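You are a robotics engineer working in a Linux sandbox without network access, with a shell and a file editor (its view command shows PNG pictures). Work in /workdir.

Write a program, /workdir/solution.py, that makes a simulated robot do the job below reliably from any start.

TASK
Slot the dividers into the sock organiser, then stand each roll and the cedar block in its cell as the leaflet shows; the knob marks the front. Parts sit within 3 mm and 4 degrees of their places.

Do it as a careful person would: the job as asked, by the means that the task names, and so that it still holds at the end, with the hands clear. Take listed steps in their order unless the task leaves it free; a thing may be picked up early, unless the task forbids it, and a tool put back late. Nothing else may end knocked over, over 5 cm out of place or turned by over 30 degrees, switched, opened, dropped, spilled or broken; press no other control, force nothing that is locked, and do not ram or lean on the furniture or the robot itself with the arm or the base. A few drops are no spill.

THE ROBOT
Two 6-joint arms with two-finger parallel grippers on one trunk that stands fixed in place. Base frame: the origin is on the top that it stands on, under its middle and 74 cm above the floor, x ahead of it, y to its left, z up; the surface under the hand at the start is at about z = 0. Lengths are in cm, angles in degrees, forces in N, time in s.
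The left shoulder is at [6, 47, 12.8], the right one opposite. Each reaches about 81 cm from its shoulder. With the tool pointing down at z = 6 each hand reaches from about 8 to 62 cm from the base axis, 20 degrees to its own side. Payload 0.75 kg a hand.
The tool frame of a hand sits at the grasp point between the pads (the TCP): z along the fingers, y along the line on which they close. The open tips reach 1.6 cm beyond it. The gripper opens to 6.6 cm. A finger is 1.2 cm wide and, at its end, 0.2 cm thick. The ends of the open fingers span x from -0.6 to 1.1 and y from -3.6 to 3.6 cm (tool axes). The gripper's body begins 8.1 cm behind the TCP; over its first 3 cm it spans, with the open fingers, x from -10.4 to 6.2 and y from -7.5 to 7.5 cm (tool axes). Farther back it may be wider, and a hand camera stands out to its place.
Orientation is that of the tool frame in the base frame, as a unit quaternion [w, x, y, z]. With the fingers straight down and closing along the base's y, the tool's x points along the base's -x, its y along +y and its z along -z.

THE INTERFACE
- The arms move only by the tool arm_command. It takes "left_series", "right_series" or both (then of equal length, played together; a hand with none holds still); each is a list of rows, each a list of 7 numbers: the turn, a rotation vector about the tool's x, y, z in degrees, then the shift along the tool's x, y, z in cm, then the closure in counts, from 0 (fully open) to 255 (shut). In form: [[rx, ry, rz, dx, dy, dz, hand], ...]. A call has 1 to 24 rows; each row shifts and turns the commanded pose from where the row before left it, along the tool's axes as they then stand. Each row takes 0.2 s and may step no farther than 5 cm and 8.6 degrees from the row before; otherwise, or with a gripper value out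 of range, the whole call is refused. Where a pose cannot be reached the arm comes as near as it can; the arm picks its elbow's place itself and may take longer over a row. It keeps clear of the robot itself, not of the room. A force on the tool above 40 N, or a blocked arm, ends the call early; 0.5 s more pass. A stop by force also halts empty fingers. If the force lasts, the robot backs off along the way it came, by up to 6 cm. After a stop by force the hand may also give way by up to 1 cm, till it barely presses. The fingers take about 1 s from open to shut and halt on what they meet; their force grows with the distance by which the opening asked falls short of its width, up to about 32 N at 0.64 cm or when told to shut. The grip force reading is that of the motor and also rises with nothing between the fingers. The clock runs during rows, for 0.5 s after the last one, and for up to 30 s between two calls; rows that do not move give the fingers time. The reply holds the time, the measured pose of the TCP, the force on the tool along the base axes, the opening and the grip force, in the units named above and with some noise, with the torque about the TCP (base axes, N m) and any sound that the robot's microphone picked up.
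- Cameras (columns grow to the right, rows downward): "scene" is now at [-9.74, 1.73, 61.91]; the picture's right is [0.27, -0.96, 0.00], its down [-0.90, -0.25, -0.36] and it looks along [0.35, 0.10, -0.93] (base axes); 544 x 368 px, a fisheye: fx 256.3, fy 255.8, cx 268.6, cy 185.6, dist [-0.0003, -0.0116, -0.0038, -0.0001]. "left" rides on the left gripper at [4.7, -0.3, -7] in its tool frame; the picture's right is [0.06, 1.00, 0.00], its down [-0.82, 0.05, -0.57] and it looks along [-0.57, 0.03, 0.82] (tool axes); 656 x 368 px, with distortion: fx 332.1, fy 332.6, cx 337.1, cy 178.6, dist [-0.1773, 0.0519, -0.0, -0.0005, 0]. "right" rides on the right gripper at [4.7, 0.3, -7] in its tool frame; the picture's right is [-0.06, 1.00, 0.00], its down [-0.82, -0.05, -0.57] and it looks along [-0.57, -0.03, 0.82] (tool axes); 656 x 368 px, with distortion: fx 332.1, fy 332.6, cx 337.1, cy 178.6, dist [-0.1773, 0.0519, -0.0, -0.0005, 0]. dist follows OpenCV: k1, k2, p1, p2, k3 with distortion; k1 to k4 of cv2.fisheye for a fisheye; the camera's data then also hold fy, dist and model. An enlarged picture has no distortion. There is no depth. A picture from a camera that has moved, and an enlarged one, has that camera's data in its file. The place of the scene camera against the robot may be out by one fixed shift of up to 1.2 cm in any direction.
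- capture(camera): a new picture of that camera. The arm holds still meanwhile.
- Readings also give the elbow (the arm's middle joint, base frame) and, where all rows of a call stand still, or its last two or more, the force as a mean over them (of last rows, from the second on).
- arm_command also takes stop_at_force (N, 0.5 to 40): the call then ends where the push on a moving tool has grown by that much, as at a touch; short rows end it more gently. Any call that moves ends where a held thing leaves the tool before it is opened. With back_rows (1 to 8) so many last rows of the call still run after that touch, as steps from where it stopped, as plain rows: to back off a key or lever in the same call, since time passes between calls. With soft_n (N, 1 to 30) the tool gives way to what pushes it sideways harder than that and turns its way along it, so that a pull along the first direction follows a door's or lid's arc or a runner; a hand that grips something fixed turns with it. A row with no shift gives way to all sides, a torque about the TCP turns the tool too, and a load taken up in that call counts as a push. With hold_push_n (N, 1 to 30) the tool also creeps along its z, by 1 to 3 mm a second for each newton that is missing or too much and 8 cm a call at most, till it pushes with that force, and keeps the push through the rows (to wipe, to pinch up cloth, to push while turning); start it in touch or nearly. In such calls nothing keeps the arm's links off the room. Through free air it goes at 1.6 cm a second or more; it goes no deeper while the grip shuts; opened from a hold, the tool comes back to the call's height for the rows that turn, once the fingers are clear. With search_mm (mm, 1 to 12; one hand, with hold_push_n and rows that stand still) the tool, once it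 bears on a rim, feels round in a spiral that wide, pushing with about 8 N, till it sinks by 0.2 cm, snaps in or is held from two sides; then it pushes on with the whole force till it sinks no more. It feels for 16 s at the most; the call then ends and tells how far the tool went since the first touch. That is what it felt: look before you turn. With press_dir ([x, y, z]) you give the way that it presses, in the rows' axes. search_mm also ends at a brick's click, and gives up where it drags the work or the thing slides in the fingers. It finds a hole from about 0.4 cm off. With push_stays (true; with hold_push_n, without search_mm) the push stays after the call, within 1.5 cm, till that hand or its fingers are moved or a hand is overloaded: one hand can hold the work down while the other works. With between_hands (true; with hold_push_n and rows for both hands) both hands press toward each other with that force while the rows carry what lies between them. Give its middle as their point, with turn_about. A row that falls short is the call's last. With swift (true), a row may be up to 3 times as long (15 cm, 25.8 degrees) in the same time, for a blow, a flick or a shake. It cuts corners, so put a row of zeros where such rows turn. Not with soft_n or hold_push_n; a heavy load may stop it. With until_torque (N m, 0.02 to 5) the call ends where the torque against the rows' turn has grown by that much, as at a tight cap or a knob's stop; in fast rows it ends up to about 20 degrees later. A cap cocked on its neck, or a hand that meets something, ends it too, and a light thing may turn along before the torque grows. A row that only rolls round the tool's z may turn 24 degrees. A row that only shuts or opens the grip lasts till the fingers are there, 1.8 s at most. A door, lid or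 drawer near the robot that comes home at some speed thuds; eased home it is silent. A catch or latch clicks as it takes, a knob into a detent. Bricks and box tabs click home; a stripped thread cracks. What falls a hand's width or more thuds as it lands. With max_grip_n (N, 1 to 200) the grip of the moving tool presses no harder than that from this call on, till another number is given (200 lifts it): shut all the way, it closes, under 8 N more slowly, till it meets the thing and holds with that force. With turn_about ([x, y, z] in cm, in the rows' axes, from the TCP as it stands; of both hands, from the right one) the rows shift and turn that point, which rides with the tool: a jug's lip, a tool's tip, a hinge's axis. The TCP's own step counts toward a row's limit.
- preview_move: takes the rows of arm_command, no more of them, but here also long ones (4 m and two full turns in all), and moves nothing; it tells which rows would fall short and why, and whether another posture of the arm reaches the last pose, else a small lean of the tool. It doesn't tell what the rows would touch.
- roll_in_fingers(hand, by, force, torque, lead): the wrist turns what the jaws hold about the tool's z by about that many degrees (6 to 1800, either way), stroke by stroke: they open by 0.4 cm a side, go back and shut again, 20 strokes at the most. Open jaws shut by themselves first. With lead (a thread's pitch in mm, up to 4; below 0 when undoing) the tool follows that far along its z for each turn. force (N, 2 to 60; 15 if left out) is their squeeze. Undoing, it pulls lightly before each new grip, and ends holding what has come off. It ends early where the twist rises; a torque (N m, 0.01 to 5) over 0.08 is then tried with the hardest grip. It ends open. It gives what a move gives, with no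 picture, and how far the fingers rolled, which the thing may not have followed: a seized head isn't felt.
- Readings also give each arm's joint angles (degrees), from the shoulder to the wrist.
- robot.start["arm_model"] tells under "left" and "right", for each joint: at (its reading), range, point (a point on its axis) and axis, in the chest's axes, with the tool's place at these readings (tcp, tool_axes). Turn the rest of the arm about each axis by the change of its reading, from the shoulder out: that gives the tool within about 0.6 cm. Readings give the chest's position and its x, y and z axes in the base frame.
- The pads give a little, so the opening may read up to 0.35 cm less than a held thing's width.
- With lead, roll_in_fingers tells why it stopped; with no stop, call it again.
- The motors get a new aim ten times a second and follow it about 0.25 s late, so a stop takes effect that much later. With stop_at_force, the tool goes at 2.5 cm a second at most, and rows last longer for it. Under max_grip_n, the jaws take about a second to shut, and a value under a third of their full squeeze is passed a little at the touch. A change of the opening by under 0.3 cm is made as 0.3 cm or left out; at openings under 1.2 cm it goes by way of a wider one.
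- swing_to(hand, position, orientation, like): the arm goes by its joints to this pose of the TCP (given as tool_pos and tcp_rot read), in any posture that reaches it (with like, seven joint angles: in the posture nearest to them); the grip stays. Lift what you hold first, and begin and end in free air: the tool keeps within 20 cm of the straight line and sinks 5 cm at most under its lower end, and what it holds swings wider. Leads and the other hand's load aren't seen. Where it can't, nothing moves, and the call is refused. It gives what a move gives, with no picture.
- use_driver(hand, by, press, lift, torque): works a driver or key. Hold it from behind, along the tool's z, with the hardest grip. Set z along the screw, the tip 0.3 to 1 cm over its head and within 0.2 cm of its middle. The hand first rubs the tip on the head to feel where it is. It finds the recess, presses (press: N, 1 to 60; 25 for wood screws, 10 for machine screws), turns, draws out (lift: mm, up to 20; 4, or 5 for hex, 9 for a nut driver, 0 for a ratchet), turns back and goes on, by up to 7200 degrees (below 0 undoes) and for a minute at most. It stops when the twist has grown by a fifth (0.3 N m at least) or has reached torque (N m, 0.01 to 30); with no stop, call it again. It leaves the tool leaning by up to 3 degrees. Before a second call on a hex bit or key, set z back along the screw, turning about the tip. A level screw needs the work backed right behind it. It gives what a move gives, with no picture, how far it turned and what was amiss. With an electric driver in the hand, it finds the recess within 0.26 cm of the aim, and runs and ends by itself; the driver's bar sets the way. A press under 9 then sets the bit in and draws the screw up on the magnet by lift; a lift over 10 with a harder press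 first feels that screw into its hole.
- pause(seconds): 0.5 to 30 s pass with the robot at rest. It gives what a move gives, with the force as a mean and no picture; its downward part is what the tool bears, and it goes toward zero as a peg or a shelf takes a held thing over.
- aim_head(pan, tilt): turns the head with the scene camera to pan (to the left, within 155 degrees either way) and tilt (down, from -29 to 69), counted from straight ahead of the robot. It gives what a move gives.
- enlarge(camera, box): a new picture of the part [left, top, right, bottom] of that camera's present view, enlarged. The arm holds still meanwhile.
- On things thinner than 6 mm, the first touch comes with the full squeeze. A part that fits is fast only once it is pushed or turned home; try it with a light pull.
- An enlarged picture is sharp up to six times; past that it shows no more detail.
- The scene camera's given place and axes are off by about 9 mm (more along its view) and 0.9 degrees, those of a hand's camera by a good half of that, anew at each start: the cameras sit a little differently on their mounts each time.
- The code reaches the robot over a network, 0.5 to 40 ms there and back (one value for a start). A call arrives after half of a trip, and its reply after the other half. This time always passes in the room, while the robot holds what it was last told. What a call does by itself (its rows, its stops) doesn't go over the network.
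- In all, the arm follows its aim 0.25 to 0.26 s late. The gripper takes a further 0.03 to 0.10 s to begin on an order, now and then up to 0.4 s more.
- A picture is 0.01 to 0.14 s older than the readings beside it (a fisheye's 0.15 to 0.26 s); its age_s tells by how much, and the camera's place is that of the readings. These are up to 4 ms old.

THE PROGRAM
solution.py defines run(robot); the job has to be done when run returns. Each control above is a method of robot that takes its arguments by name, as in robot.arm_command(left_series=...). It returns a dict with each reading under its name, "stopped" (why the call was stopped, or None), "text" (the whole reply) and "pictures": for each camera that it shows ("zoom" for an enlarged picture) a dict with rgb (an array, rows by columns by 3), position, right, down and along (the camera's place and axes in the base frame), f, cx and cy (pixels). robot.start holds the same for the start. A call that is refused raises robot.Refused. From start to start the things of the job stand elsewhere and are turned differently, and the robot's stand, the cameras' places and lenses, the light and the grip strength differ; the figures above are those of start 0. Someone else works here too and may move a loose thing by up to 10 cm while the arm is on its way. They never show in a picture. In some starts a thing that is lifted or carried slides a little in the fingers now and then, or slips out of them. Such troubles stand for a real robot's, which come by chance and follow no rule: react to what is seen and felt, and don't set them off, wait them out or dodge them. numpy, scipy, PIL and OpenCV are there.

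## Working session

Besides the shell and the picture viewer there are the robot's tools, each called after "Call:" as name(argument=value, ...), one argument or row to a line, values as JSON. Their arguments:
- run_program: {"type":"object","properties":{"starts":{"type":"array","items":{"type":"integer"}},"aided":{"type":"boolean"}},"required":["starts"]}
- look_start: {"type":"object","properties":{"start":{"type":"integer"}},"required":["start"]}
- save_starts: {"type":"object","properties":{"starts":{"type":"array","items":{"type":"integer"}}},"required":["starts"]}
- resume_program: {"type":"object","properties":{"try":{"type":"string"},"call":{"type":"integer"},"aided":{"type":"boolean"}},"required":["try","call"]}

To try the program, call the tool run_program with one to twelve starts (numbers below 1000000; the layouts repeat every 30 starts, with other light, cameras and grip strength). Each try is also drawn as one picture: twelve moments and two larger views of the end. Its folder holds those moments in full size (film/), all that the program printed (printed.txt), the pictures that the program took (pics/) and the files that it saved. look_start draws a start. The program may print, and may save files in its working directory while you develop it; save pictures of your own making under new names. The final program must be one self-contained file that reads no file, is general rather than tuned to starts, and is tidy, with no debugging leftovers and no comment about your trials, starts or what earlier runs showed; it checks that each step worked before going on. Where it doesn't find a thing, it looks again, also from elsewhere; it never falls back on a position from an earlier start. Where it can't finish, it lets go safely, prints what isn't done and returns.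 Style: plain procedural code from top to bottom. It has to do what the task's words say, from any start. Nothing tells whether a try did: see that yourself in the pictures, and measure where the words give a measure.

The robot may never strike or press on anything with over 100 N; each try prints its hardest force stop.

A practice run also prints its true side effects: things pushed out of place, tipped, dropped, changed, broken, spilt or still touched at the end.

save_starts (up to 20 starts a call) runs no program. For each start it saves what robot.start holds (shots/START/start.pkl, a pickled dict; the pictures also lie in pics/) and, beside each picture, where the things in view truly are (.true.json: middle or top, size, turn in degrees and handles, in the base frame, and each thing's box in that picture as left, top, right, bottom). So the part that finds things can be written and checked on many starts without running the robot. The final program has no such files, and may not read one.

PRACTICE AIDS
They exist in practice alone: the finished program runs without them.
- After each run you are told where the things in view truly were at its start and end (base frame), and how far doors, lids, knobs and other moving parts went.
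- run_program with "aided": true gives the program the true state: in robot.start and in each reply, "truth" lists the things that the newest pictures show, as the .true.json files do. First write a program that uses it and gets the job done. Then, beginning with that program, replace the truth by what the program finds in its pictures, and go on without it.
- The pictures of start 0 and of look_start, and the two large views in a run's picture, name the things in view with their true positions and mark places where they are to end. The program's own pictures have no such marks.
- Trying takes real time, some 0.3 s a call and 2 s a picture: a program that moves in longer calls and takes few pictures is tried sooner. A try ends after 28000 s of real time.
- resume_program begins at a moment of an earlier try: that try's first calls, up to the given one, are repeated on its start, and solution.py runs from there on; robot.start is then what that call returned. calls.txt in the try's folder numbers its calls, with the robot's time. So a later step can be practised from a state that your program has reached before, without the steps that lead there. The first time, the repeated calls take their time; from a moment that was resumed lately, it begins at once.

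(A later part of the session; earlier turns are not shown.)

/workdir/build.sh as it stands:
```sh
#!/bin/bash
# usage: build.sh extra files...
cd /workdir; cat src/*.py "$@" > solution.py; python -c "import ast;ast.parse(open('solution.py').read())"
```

```bash
cd /workdir && cat src/55_leaflet.py src/60_plan.py src/70_act.py src/90_run.py
```

```text
# ---------------------------------------------------------------- the leaflet

def dark_panels(rgb):
    """Dark four-cornered drawings on light paper, each straightened to 40 pixels a cell with a margin of one cell."""
    grey = rgb.mean(axis=2)
    paper = cv2.morphologyEx(cv2.blur(grey, (3, 3)), cv2.MORPH_CLOSE, np.ones((121, 121), np.uint8))
    for share in (0.56, 0.64, 0.72, 0.8):
        mask = binary_fill_holes(binary_opening(grey < share * paper, np.ones((3, 3))))
        mask = binary_opening(mask, np.ones((9, 9))).astype(np.uint8)
        for contour in cv2.findContours(mask, cv2.RETR_EXTERNAL, cv2.CHAIN_APPROX_SIMPLE)[0]:
            hull = cv2.convexHull(contour)
            corners = cv2.approxPolyDP(hull, 0.03 * cv2.arcLength(hull, True), True)[:, 0].astype(np.float32)
            if len(corners) == 4 and cv2.contourArea(contour) > max(2000, 0.8 * cv2.contourArea(hull)):
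                corners = np.roll(corners, -np.argmin(corners.sum(axis=1)), axis=0)
                flatten = cv2.getPerspectiveTransform(corners, np.float32([(40, 40), (200, 40), (200, 160), (40, 160)]))
                yield cv2.warpPerspective(rgb, flatten, (240, 200), borderMode=cv2.BORDER_REPLICATE)


def read_panel(panel):
    """Match the cells of a drawing from above, its knob at the bottom, to the things; gives the misfit and their cells."""
    strip = panel[169:178].mean(axis=(0, 2))
    if strip[114:126].mean() > 0.87 * min(strip[70:105].mean(), strip[135:170].mean()):
        return np.inf, []
    paper = np.median(panel[169:178, 50:190], axis=(0, 1))
    cells = [(row, column) for column in range(4) for row in range(3)]
    patches = [panel[47 + 40 * row:73 + 40 * row, 47 + 40 * column:73 + 40 * column] for row, column in cells]
    codes = np.array([colour_code(patch[5:-5, 5:-5].mean(axis=(0, 1)), paper) for patch in patches])
    filled = np.array([min(np.log(patch.mean(axis=2) + 2).std() / 0.12, 1) for patch in patches])
    kinds = CONTENTS + (None,) * (len(cells) - len(CONTENTS))
    misfit = np.array([(((codes - (ROLLS[kind]['drawn'] if kind else EMPTY_CELL)) / (0.18, 0.1, 0.15)) ** 2).sum(axis=1)
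                       + 9 * (filled - bool(kind)) ** 2 for kind in kinds])
    order = linear_sum_assignment(misfit)[1]
    return misfit[range(len(kinds)), order].max(), [cells[i] for i in order[:len(CONTENTS)]]


def read_leaflet(view):
    """The cell of each roll, as x and y in the organiser, or None if the view doesn't show them."""
    upright = view['rgb'] if view['down'][0] < 0 else view['rgb'][::-1, ::-1]
    misfit, cells = min(map(read_panel, dark_panels(upright.astype(np.float32))), default=(np.inf, []))
    return [((1 - row) * 2 * INSIDE[0] / 3, (1.5 - column) * INSIDE[1] / 2) for row, column in cells] if misfit < 8 else None


# ---------------------------------------------------------------- planning

def hand_points(width):
    """Points on the fingers, the gripper's body and its camera."""
    share = np.linspace(0, 0.5, 4)[:, None, None, None]
    parts = [(share * part[:, None] + (1 - share) * part).reshape(-1, 3) for part in (FINGER, KNUCKLE)]
    finger = np.vstack(parts) + (0, width / 2, 0)
    body = np.mgrid[-10.4:6.2:9j, -7.5:7.5:7j, -8.1:-8.1:1j].reshape(3, -1).T
    return np.vstack([finger, finger * (1, -1, 1), body, CAMERA_BODY])


def clearance(state, points, apart_from):
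    """How far each point keeps from the table, the things on it and what stands behind the organiser."""
    behind = apply(inverse(state['backdrop']), points)
    gaps = np.minimum(points[:, 2], 0.3 * behind[:, 2] - behind[:, 0])
    for thing in state['things']:
        if 'pose' in thing and thing is not apart_from:
            corners = corners_of([thing])
            near = ((points > corners.min(axis=0) - 2) & (points < corners.max(axis=0) + 2)).all(axis=1)
            if near.any():
                gaps[near] = np.minimum(gaps[near], -depth_in(points[near], thing))
    return gaps


def grips_of(thing):
    """Tool poses in a thing's frame, each with its cost, the cheapest first."""
    if thing['kind'] in ROLLS:
        spots, tilts = [(0, 0, thing['shape']['height'] / 2 - 1.75)], range(-45, 46, 5)
    else:
        alongs = (-10, -3.5, 3.5, 10) if thing['kind'] == 'long' else (-6, -0.8, 0, 0.8, 6)
        spots, tilts = [(along, 0, 0.3) for along in alongs], range(-25, 26, 5)
    grips = [((tilt / (12 if thing['kind'] in ROLLS else 9)) ** 2 + (spot[0] / 4) ** 2, frame(spot, tool_turn(0, tilt)) @ frame(-TIP))
             for spot in spots for tilt in tilts]
    return sorted(grips, key=lambda grip: grip[0])


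def postures(state, arm, thing, pose, grip, width):
    """The ways to have a grip on a thing at a pose: cost, the pose with the thing turned alike, and the wrist's roll."""
    load, points, found = apply(inverse(grip), thing['shape']['corners']), hand_points(width), []
    for yaw in range(0, 360, 15 if thing['kind'] in ROLLS else 180):
        turned = pose @ level(0, 0, 0, yaw)
        tool = turned @ grip
        high = solve_joints(arm, lifted(tool, load, CLEAR + 1)) if tool[2, 2] < -0.6 and abs(tool[2, 1]) < 0.2 else None
        low = solve_joints(arm, tool) if can_hold(arm, high) else None
        gap = clearance(state, apply(tool, points), thing).min() if can_hold(arm, low) else 0
        if gap > 0.1:
            found.append(((low[5] / 70) ** 2 + (25 / high[2]) ** 4 + 0.4 / min(gap, 1.5), turned, low[5]))
    return found


def plan_transfer(state, thing, start, goal):
    """The cheapest way for one arm to take a thing from one pose to another."""
    best, shape = {'cost': np.inf}, thing['shape']
    for cost, grip in grips_of(thing):
        for arm in (state[hand] for hand in HANDS if cost + 1 < best['cost']):
            ends = postures(state, arm, thing, goal, grip, shape['release'])
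            for first, begin, roll in postures(state, arm, thing, start, grip, shape['approach']) if ends else []:
                for second, end, later in ends:
                    total = cost + first + second + ((later - roll) / 120) ** 2
                    if total < best['cost'] and (thing['kind'] in ROLLS or abs(later - roll) < 150):
                        best = {'cost': total, 'arm': arm, 'grip': grip, 'start': begin, 'goal': end}
    return best


def stopovers(state, thing):
    """Free places where one arm can leave a thing for the other."""
    if thing['kind'] in ROLLS:
        places = [level(-INSIDE[0] - 9, y, thing['shape']['height'] / 2) for y in (-6, 0, 6)]
    else:
        places = [level(0, y, ASTRIDE) for y in (-3.5, -1.5, 1.5, 3.5) if thing['kind'] == 'short']
    taken = [other['pose'] for other in state['things'] if 'pose' in other and other['kind'] in (*ROLLS, thing['kind'])]
    places = [state['organiser']['pose'] @ place for place in places]
    return [place for place in places if all(apart(place, pose) > 6.5 for pose in taken)]


def slots_of(kind):
    height = FLOOR + BOARD_HEIGHT / 2
    return {'long': [level(x, 0, height, 90) for x in LONG_SLOTS[::-1]],
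            'short': [level(0, y, height) for y in SHORT_SLOTS]}.get(kind, [])


def plan_step(state, thing):
    """The next transfer that brings a thing to its place, directly or by way of a stopover."""
    goal = state['organiser']['pose'] @ thing['place']
    best = plan_transfer(state, thing, thing['pose'], goal)
    for place in stopovers(state, thing) if best['cost'] > RELAY_COST + 3 else []:
        second = plan_transfer(state, thing, place, goal)
        first = plan_transfer(state, thing, thing['pose'], place) if second['cost'] < best['cost'] else second
        if first['cost'] + second['cost'] + RELAY_COST < best['cost']:
            best = {**first, 'cost': first['cost'] + second['cost'] + RELAY_COST}
    return best if 'arm' in best else None


# ---------------------------------------------------------------- picking and placing

def calibrate(state, arm):
    """Learn how the hand's camera sits by the fingers, and the arm's errors from the organiser; tells whether that showed."""
    organiser, camera, side, views = state['organiser'], arm['camera'], np.sign(arm['points'][0, 1]), []
    for x, y, yaw in ((-5, 9, -40), (2, 12, -100)):
        travel(state, arm, organiser['pose'] @ frame((x, y * side, 20), tool_turn(yaw * side, 5)))
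        take_readings(state, state['robot'].pause(seconds=0.5))
        views.append({**take_picture(state, arm['name']), 'angles': arm['angles']})
    camera['pose'] = arm['pose'] @ inverse(forward(arm, arm['angles'])[0]) @ camera_pose(views[-1])
    fit(views, [arm], [], [(camera, spread_of((0.45, 0.45, 1), 0.3, camera['pose'][:3, :3]))], 300)
    arm['mount'] = inverse(arm['pose']) @ camera['pose']
    for view in views:
        set_angles(arm, view['angles'])
        shown = observe(state, [view], [organiser], [], 300)
    if shown:
        learn_grey(state, views[-1])
    park(state, arm)
    return shown


def grip_spread(arm, doubt, swing):
    """The freedom of a held thing: it slides along the pads and swings about the fingertips, a roll less than a divider."""
    angles = np.array([1.5 * doubt, swing, 0.5 * doubt]) * (0.25 if arm['held']['kind'] in ROLLS else 1)
    spread = spread_of(np.array([0.3, 0.08, 0.3]) * doubt, angles, arm['pose'][:3, :3])
    lever = arm['held']['pose'][:3, 3] - apply(arm['pose'], TIP)
    spread[:3, 3:] = np.radians(np.cross(spread[3:, 3:].T, lever)).T
    return spread


def follow_slide(arm, view):
    """The held thing may have slid down in the fingers: put it at the depth at which the hand's camera shows it best."""
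    thing, trials = arm['held'], []
    for slide in (0, 0.4, 0.8, 1.2, 1.6):
        trial = {**thing, 'pose': raised(thing['pose'], -slide)}
        centre_on_spiral([view], trial, [arm])
        fit([view], [trial], [arm], [(trial, grip_spread(arm, 0.5, 3))], 20)
        trials.append((max(trial['support'], SEEN) - 0.05 * bool(slide), slide))
    thing['pose'] = raised(thing['pose'], -max(trials)[1])


def look(state, arm, thing, spread):
    """Measure a thing and what stands round it with the hand's camera and a second one; tells whether they were there."""
    around = [other for other in state['things'] if other is not thing and 'pose' in other
              and apart(other['pose'], thing['pose']) < (24 if other is state['organiser'] else 13)]
    free = [(thing, spread)] + [(other, standing_spread(0.15, 0.3)) for other in around if not other.get('carrier')]
    second = state.get('watcher') or 'scene'
    shown = corners_of([thing] + around) if second == 'scene' else apply(thing['pose'], thing['shape']['corners'] * 1.4)
    views = [take_picture(state, arm['name']), take_picture(state, second, shown)]
    if arm['held']:
        follow_slide(arm, views[0])
    return observe(state, views, [thing] + around, free)


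def holds(arm, thing):
    return abs(arm['width'] + 0.13 - thing['shape']['width']) < 0.1 + 0.1 * thing['shape']['width']


def check_grip(state, arm, doubt, swing):
    """Measure how the held thing lies in the fingers; tells whether it is still there."""
    thing = arm['held']
    return holds(arm, thing) and any(look(state, arm, thing, grip_spread(arm, doubt * wider, swing * wider)) for wider in (1, 3))


def let_go(state, arm, width):
    """Open the fingers and draw them up."""
    set_opening(state, arm, width)
    if arm['held']:
        arm['held']['carrier'], arm['held'] = None, None
    lift(state, arm, 4)


def is_astride(state, thing, pose):
    """Whether a thing, at that pose, is a short divider half way down on the long ones."""
    return thing['kind'] == 'short' and is_inside(state, pose) and ASTRIDE - 1.2 < pose[2, 3] < ON_RIMS - 0.4


def pick(state, arm, thing, grip):
    """Take a thing up; tells what went wrong, if anything did."""
    set_opening(state, arm, thing['shape']['approach'])
    if travel(state, arm, raised(thing['pose'] @ grip, 3.6)):
        return 'the hand could not get to it'
    thing.update(carrier=None, placed=False)
    thing.pop('phase', None)
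    if not look(state, arm, thing, standing_spread(0.5, 1)):
        state['mirages'].append(thing['pose'])
        forget(thing)
        return 'it was not where it had been'
    lower(state, arm, thing['pose'] @ grip, 0.9, 0.15)
    set_opening(state, arm, 0)
    if not holds(arm, thing):
        let_go(state, arm, thing['shape']['approach'])
        return 'the fingers missed it'
    held = inverse(arm['pose']) @ thing['pose']
    held[1, 3] -= apply(held @ grip, TIP)[1]
    thing.update(carrier=arm, grip=held, origin=thing['pose'])
    arm['held'] = thing
    lift(state, arm, 1.3 if is_astride(state, thing, thing['origin']) else 4)
    return None if holds(arm, thing) else 'it slipped out of the fingers'


def tool_for(state, thing, place, height):
    """The tool pose that has the held thing at some height over a place in the organiser's frame."""
    return raised(state['organiser']['pose'] @ place, height) @ inverse(thing['grip'])


def miss_of(state, thing, place):
    return offset(inverse(state['organiser']['pose']) @ thing['pose'], place)


def post_watcher(state, arm, place):
    """A short divider shows edge-on to its own hand and to the scene camera, so the other hand looks from the side."""
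    other = state[OTHER[arm['name']]]
    side = np.sign(other['points'][0, 1])
    pose = state['organiser']['pose'] @ frame((0, place[1, 3] + 21 * side, 21), tool_turn(-90 * side, 45))
    set_opening(state, other, OPENING)
    state['watcher'] = None if travel(state, other, pose) else other['name']


def straighten(state, arm, thing, gate, grip):
    """Rest a divider that has swung in the fingers on the rims beside a gate, which turns it level again."""
    level_grip = inverse(frame(apply(inverse(thing['grip']), TIP), grip[:3, :3]) @ frame(-TIP))
    dip = (inverse(level_grip) @ thing['grip'])[2, 0]
    shift = -np.sign(dip) * 0.7 if thing['kind'] == 'long' else np.sign(gate[0, 0]) * 0.9
    thing['grip'], rest = level_grip, gate @ level(shift, 0, 0)
    move(state, arm, [in_reach(arm, tool_for(state, thing, rest, height + 14 * abs(dip))) for height in (1.5, 0.6)], 1.5)
    lower(state, arm, tool_for(state, thing, rest, 0), 0.6)
    lift(state, arm, 2)
    check_grip(state, arm, 1, 3)


def enter(state, arm, thing, place, grip, height):
    """Lower a held divider past a height at which it meets slots, trying anew while it catches on them."""
    gate = raised(place, height - place[2, 3])
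    for _ in range(12):
        lower(state, arm, tool_for(state, thing, gate, -0.9), 0.35)
        if not check_grip(state, arm, 0.4, 3):
            return False
        if corners_of([thing])[:, 2].max() < height + BOARD_HEIGHT / 2 - 0.38:
            return True
        lift(state, arm, 2.2 - miss_of(state, thing, gate)[2])
        if height == ON_RIMS and np.linalg.norm(offset(inverse(thing['grip']), grip)[3:]) > 6:
            straighten(state, arm, thing, gate, grip)
        move(state, arm, [in_reach(arm, tool_for(state, thing, gate, above)) for above in (2.3, 1.5)], 1.5)
        if not check_grip(state, arm, 0.4, 1.5):
            return False
    return False


def bring(state, arm, thing, place):
    """Carry the held thing over a place, which may have moved with the organiser; tells whether it is seen there."""
    above = frame((0.8 * (thing['kind'] == 'short'), 0, FLOOR + thing['shape']['height'] / 2 - place[2, 3])) @ place
    for _ in range(2):
        if travel(state, arm, tool_for(state, thing, above, 7)) or not holds(arm, thing):
            return False
        if thing['kind'] == 'short':
            post_watcher(state, arm, place)
        if check_grip(state, arm, 1, 3):
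            return True
        park(state, state[OTHER[arm['name']]])
        find_organiser(state)
    return False


def slide(state, arm, thing, place):
    """Shift a short divider along the long ones to a place; drawing it off them could drag them out of their slots.

    It leans on the way, so that it bridges the notches that it passes.
    """
    post_watcher(state, arm, place)
    end, way = raised(place, ASTRIDE + 1.5 - place[2, 3]), miss_of(state, thing, place)[1]
    leaning = [nudge(end, np.array([0, share * way, 0, 15 * np.sign(way), 0, 0])) for share in (1, 0.5, 0)]
    poses = [tool_for(state, thing, pose, 0) for pose in leaning + [end]]
    return not move(state, arm, poses, 0.8) and check_grip(state, arm, 1, 3)


def put(state, arm, thing, place, grip):
    """Set the held thing down at a place in the organiser's frame; tells what went wrong, if anything did."""
    if not (slide if is_astride(state, thing, thing['origin']) else bring)(state, arm, thing, place):
        return 'it did not get over its place'
    if thing['kind'] in ROLLS:
        lower(state, arm, tool_for(state, thing, place, 1.2), 1.0)
        if not check_grip(state, arm, 0.5, 2):
            return 'it was lost from sight on the way down'
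        lower(state, arm, tool_for(state, thing, place, 0.1), 0.4, 0.11)
    else:
        heights = [height for height in GATES[thing['kind']] if place[2, 3] < height - 0.5 < thing['pose'][2, 3]]
        if not all(enter(state, arm, thing, place, grip, height) for height in heights):
            return 'it did not go into its slots'
        lower(state, arm, tool_for(state, thing, place, -0.1), 0.6)
    let_go(state, arm, thing['shape']['release'])
    thing['pose'] = state['organiser']['pose'] @ place
    if not look(state, arm, thing, spread_of((0.2, 0.2, 0.05 if thing['kind'] in ROLLS else 0.3), 0.5)):
        return 'it was not where it had been put'
    return None


def put_back(state, arm, thing):
    """Leave a thing where it was taken from, or astride where it is, if it is still in the fingers."""
    kept, rest = holds(arm, thing), thing['origin']
    if kept and is_astride(state, thing, thing['pose']):
        rest = raised(thing['pose'], ASTRIDE - thing['pose'][2, 3])
    elif kept:
        travel(state, arm, raised(rest, 3) @ inverse(thing['grip']))
    if kept:
        lower(state, arm, rest @ inverse(thing['grip']), 0.4, 0.15)
    let_go(state, arm, thing['shape']['release'])
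    thing['pose'] = rest
    if not kept:
        forget(thing)


# ---------------------------------------------------------------- the job

def is_placed(state, thing, tolerance):
    """Whether a thing is in its place; a divider's slots fix it sideways better than the cameras can tell."""
    miss = miss_of(state, thing, thing['place'])
    if thing['kind'] in ROLLS:
        return np.linalg.norm(miss[:3]) < tolerance and lean_of(thing['pose']) < 3
    return np.hypot(*miss[:2]) < 0.8 and miss[2] < 0.2 and lean_of(thing['pose']) < 1.5


def transfer(state, thing):
    """Bring a thing one step nearer to its place; tells what went wrong, if anything did."""
    step = plan_step(state, thing)
    if step is None:
        return UNREACHABLE
    arm, place = step['arm'], inverse(state['organiser']['pose']) @ step['goal']
    park(state, state[OTHER[arm['name']]])
    thing['pose'] = step['start']
    trouble = pick(state, arm, thing, step['grip']) or put(state, arm, thing, place, step['grip'])
    state['watcher'] = None
    if arm['held']:
        put_back(state, arm, thing)
    if not trouble and is_placed(state, thing, 0.17):
        thing.update(placed=True, carrier=state['organiser'])
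        if thing['kind'] not in ROLLS:
            thing['pose'] = state['organiser']['pose'] @ place
    return trouble


def find_cells(state):
    """Read the leaflet behind the organiser with the scene camera or, failing that, with a hand's."""
    cells = None
    for y in (-14, 14):
        cells = cells or read_leaflet(table_view(state, apply(state['backdrop'], (7, y, 0))[:2], (8, 24)))
    for hand, places in (('right', (-27, -19, -9)), ('left', (27, 19, 9))):
        for y in places:
            if not cells:
                travel(state, state[hand], in_reach(state[hand], state['backdrop'] @ frame((-14, y, 22), tool_turn(0, 18))))
                cells = read_leaflet(take_picture(state, hand))
        park(state, state[hand])
    return cells


def finish(state, thing):
    """Work on a thing till it is in its place; tells what stands in the way, if it can't be done."""
    for _ in range(8):
        if 'pose' not in thing:
            find_things(state, [hand_view(state, patch) for patch in PATCHES])
        if 'pose' not in thing:
            return 'it was not found'
        sliding = is_astride(state, thing, thing['pose'])
        trouble = transfer(state, thing)
        if trouble == UNREACHABLE:
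            return trouble
        if (trouble or sliding) and not survey(state):
            return 'the organiser was lost from sight'
        if thing.get('placed'):
            return None
    return trouble or 'it did not come to rest in its place'


def unplaced(things):
    return [thing for thing in things if not thing.get('placed')]


def get_ready(state):
    """Find the things and calibrate both hands; tells what went wrong, if anything did."""
    for pan, tilt in HEAD_POSES:
        take_readings(state, state['robot'].aim_head(pan=pan, tilt=tilt))
        if survey(state) and all(calibrate(state, state[hand]) for hand in HANDS[::-1]):
            return None
    return 'the cameras could not make out the organiser'


def fill(state, dividers, rolls):
    """Slot the dividers in, then stand the rolls; after each round, check all of them with the hands clear."""
    for _ in range(6):
        state['mirages'] = []
        if 'place' not in rolls[0]:
            for roll, cell in zip(rolls, find_cells(state) or []):
                roll['place'] = level(*cell, FLOOR + roll['shape']['height'] / 2)
        for thing in unplaced(dividers) or unplaced(rolls):
            thing['trouble'] = finish(state, thing) if 'place' in thing else 'the leaflet could not be read'
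            if not thing.get('placed') and thing['kind'] not in ROLLS:
                break
        if not survey(state):
            return 'the organiser was lost from sight'
        for thing in dividers + rolls:
            thing['placed'] = 'pose' in thing and 'place' in thing and is_placed(state, thing, 0.21)
        if not unplaced(dividers + rolls):
            break
    return None


def run(robot):
    organiser = {'kind': 'organiser', 'shape': organiser_shape()}
    dividers = [{'kind': 'long', 'shape': divider_shape(27.8, SHORT_SLOTS, 1), 'place': place} for place in slots_of('long')]
    dividers += [{'kind': 'short', 'shape': divider_shape(19.8, LONG_SLOTS, -1), 'place': place} for place in slots_of('short')]
    rolls = [{'kind': kind, 'shape': roll_shape(kind)} for kind in CONTENTS]
    state = {'robot': robot, 'eye': {'correction': np.eye(4)}, 'organiser': organiser, 'things': [organiser, *dividers, *rolls],
             'mirages': [], **{hand: make_arm(robot.start, hand) for hand in HANDS}}

    try:
        trouble = get_ready(state) or fill(state, dividers, rolls)
    except robot.Refused as refusal:
        trouble = f'the robot refused a call ({refusal})'
        take_readings(state, robot.pause(seconds=0.5))
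        for arm in (state[hand] for hand in HANDS):
            arm['aim'] = arm['angles']
            if arm['held']:
                put_back(state, arm, arm['held'])
            park(state, arm)

    if trouble:
        print(f'Stopped early: {trouble}.')
    for thing in unplaced(dividers + rolls):
        name = 'block' if thing['kind'] == 'cedar' else 'roll' if thing['kind'] in ROLLS else 'divider'
        print(f"Not done: a {thing['kind']} {name}; {thing.get('trouble') or 'it is not in its place'}.")
    if not trouble and not unplaced(dividers + rolls):
        print('Done: all dividers and rolls are in their places.')
```

```bash
cd /workdir && cp -r src old/src_028 && ./build.sh && wc -l solution.py && python -c "import ast;ast.parse(open('solution.py').read())" && (python -m pyflakes solution.py 2>&1 | head) ; df -h . | tail -1; cat dev/sum2.py; cat dev/hooks.py | head -80
```

```text
1408 solution.py
python3.13: No module named pyflakes
/dev/vda        252G  5.2G   76G   7% /
exec(open('dev/lib.py').read())
import re
def finals(log):
    seen={}
    T=next(r['truth'] for n,k,r in log[::-1] if n=='enlarge' and r.get('truth') and any(t['name']=='sock organiser' for t in r['truth']) and len(r['truth'])>13)
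    o=[t for t in T if t['name']=='sock organiser'][0]; O=level(*o['centre'][:2],0,o['yaw']+90)@level(1.175,0,0)
    longs=[apply(inverse(O),t['centre']) for t in T if t['name']=='short divider']
    out=[]
    for t in T:
        if 'roll' in t['name'] or 'cedar' in t['name']:
            p=apply(inverse(O),t['centre']); out.append(min(np.hypot(p[0]-x,p[1]-y) for x in(-20/3,0,20/3) for y in(-10.5,-3.5,3.5,10.5)))
    return np.sort(out)[::-1]
for d in sorted(glob.glob('runs/'+sys.argv[1]+'_start*')):
    L=open(d+'/out.txt').read().split('\n')
    try: f=finals(pickle.load(open(d+'/log.pkl','rb')))[:4]
    except StopIteration: f=''
    print('##',d[5:],[l[:60] for l in L if l.startswith(('Done','Not','cpu'))][:3],f,'transfers',sum(l.startswith('=====') for l in L))
    last=None; shown=0
    def show(s):
        global shown; shown+=1
        if shown<=int(sys.argv[2] if len(sys.argv)>2 else 8): print('  ',s[:150])
    for l in L:
        if l.startswith('====='): last=l
        if l.startswith(('STOP','SOUND','LOOKFAIL','STRAIGHT','HAND_V')): show(l[:110])
        if l.startswith('RESULT'):
            n=int(l.split()[1])-int(last.split()[1]); kind=last.split()[2]
            if ' None ' not in l[:20] or n>(85 if kind in('long','short') else 45) or 'False' in l and abs(float(re.findall(r'est \[ *([-\d\.]+)',l)[0]))<12 and kind in ROLLS: show(' '.join(last.split()[1:4]+last.split()[5:7])+f' -> {n} '+l.split(None,2)[2][:110])
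        if l.startswith('SURVEY') and "[]" not in l: show(l)
_fit=fit; _n=[0]; DBG={'save':True}
def overlay(view,things,scenery,scale=1.0):
    im=cv2.resize(np.ascontiguousarray(view['rgb'][:,:,::-1]),None,fx=scale,fy=scale,interpolation=cv2.INTER_CUBIC)
    for k,t in enumerate(things):
        r=visible_edges(view,t,scenery)
        for a in project(view,view['camera']['pose'],r[:,0]):
            cv2.circle(im,tuple((((a+.5)*scale-.5)*8).astype(int).tolist()),5,[(0,0,255),(0,255,0),(255,255,0),(255,0,255),(0,255,255)][k%5],-1,cv2.LINE_AA,3)
    return im
def now(): return len(DBG['state']['robot'].log)
def fit(views,things,scenery,free,guesses=120):
    old=[b['pose'].copy() for b,_ in free]
    c=_fit(views,things,scenery,free,guesses); _n[0]+=1
    if len(views)<3:
        print(f'  fit@{now()}',' '.join(f"{t.get('kind',t.get('name'))[:3]}:{t['seen']}/{t['support']:.2f}" for t in things),'|',' '.join(f"{b.get('name',b.get('kind','cam'))[:3]}{offset(b['pose'],o)}" for (b,_),o in list(zip(free,old))[:3]))
        for i,v in enumerate(views): cv2.imwrite(f'fit{now():04d}_{i}.jpg',overlay(v,things,scenery),[1,88])
    return c
def truth_of(state,thing):
    """truth of thing relative to the organiser, from the newest reply"""
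    if 'pose' not in thing: return 'no pose'
    mine=inverse(state['organiser']['pose'])@thing['pose']; s=f"{thing['kind']} est {mine[:3,3]} lean {lean_of(mine):.1f}"
    T=next((r['truth'] for _,_,r in state['robot'].log[::-1] if r.get('truth')),None)
    if T is None: return s
    o=next(t for _,_,r in state['robot'].log[::-1] for t in r.get('truth',[]) if t['name']=='sock organiser')
    O=level(*o['centre'][:2],0,o['yaw']+90)@level(1.175,0,0)
    t=min(T,key=lambda t:np.linalg.norm(apply(inverse(O),t['centre'])-mine[:3,3])+(t['name']=='sock organiser')*9)
    return s+f" err {mine[:3,3]-apply(inverse(O),t['centre'])} tilt {t['tilt']}"
def wrap(name,after=None,before=None):
    f=globals()[name]
    def g(*a,**k):
        b=before(*a) if before else None
        r=f(*a,**k)
        if after: after(r,b,*a)
        return r
    globals()[name]=g
def _snap(state,arm,thing,spread):
    pickle.dump(({k:v for k,v in state.items() if k!='robot'},arm,thing,spread),open(f'look{now():04d}.pkl','wb'))
    return thing['grip'] if thing.get('carrier') is arm else None
wrap('take_readings',None,lambda state,r:DBG.update(state=state))
wrap('look',lambda r,b,state,arm,thing,sp:print('look' if r else 'LOOKFAIL',now(),truth_of(state,thing),f"sup {thing['support']:.2f}",'' if b is None else f"slid {offset(thing['grip'],b)[[0,2,4]]}"),_snap)
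wrap('plan_step',lambda r,b,state,thing:print('=====',now(),thing['kind'],describe(r) if r else None))
wrap('transfer',lambda r,b,state,thing:print('RESULT',now(),r,thing.get('placed'),truth_of(state,thing)))
wrap('lower',lambda r,b,state,arm,pose,*a:print('  lowered',now(),offset(arm['pose'],pose),arm['force']))
wrap('rate',lambda r,b,state,views,thing:print('  rate',truth_of(state,thing),round(float(r),2)))
wrap('survey',lambda r,b,state:print('SURVEY',now(),r,'lost',[t['kind'] for t in state['things'] if 'pose' not in t]))
for _name in ('straighten','put_back','hand_view'): wrap(_name,None,lambda *a,_name=_name:print(_name.upper(),now()))
```

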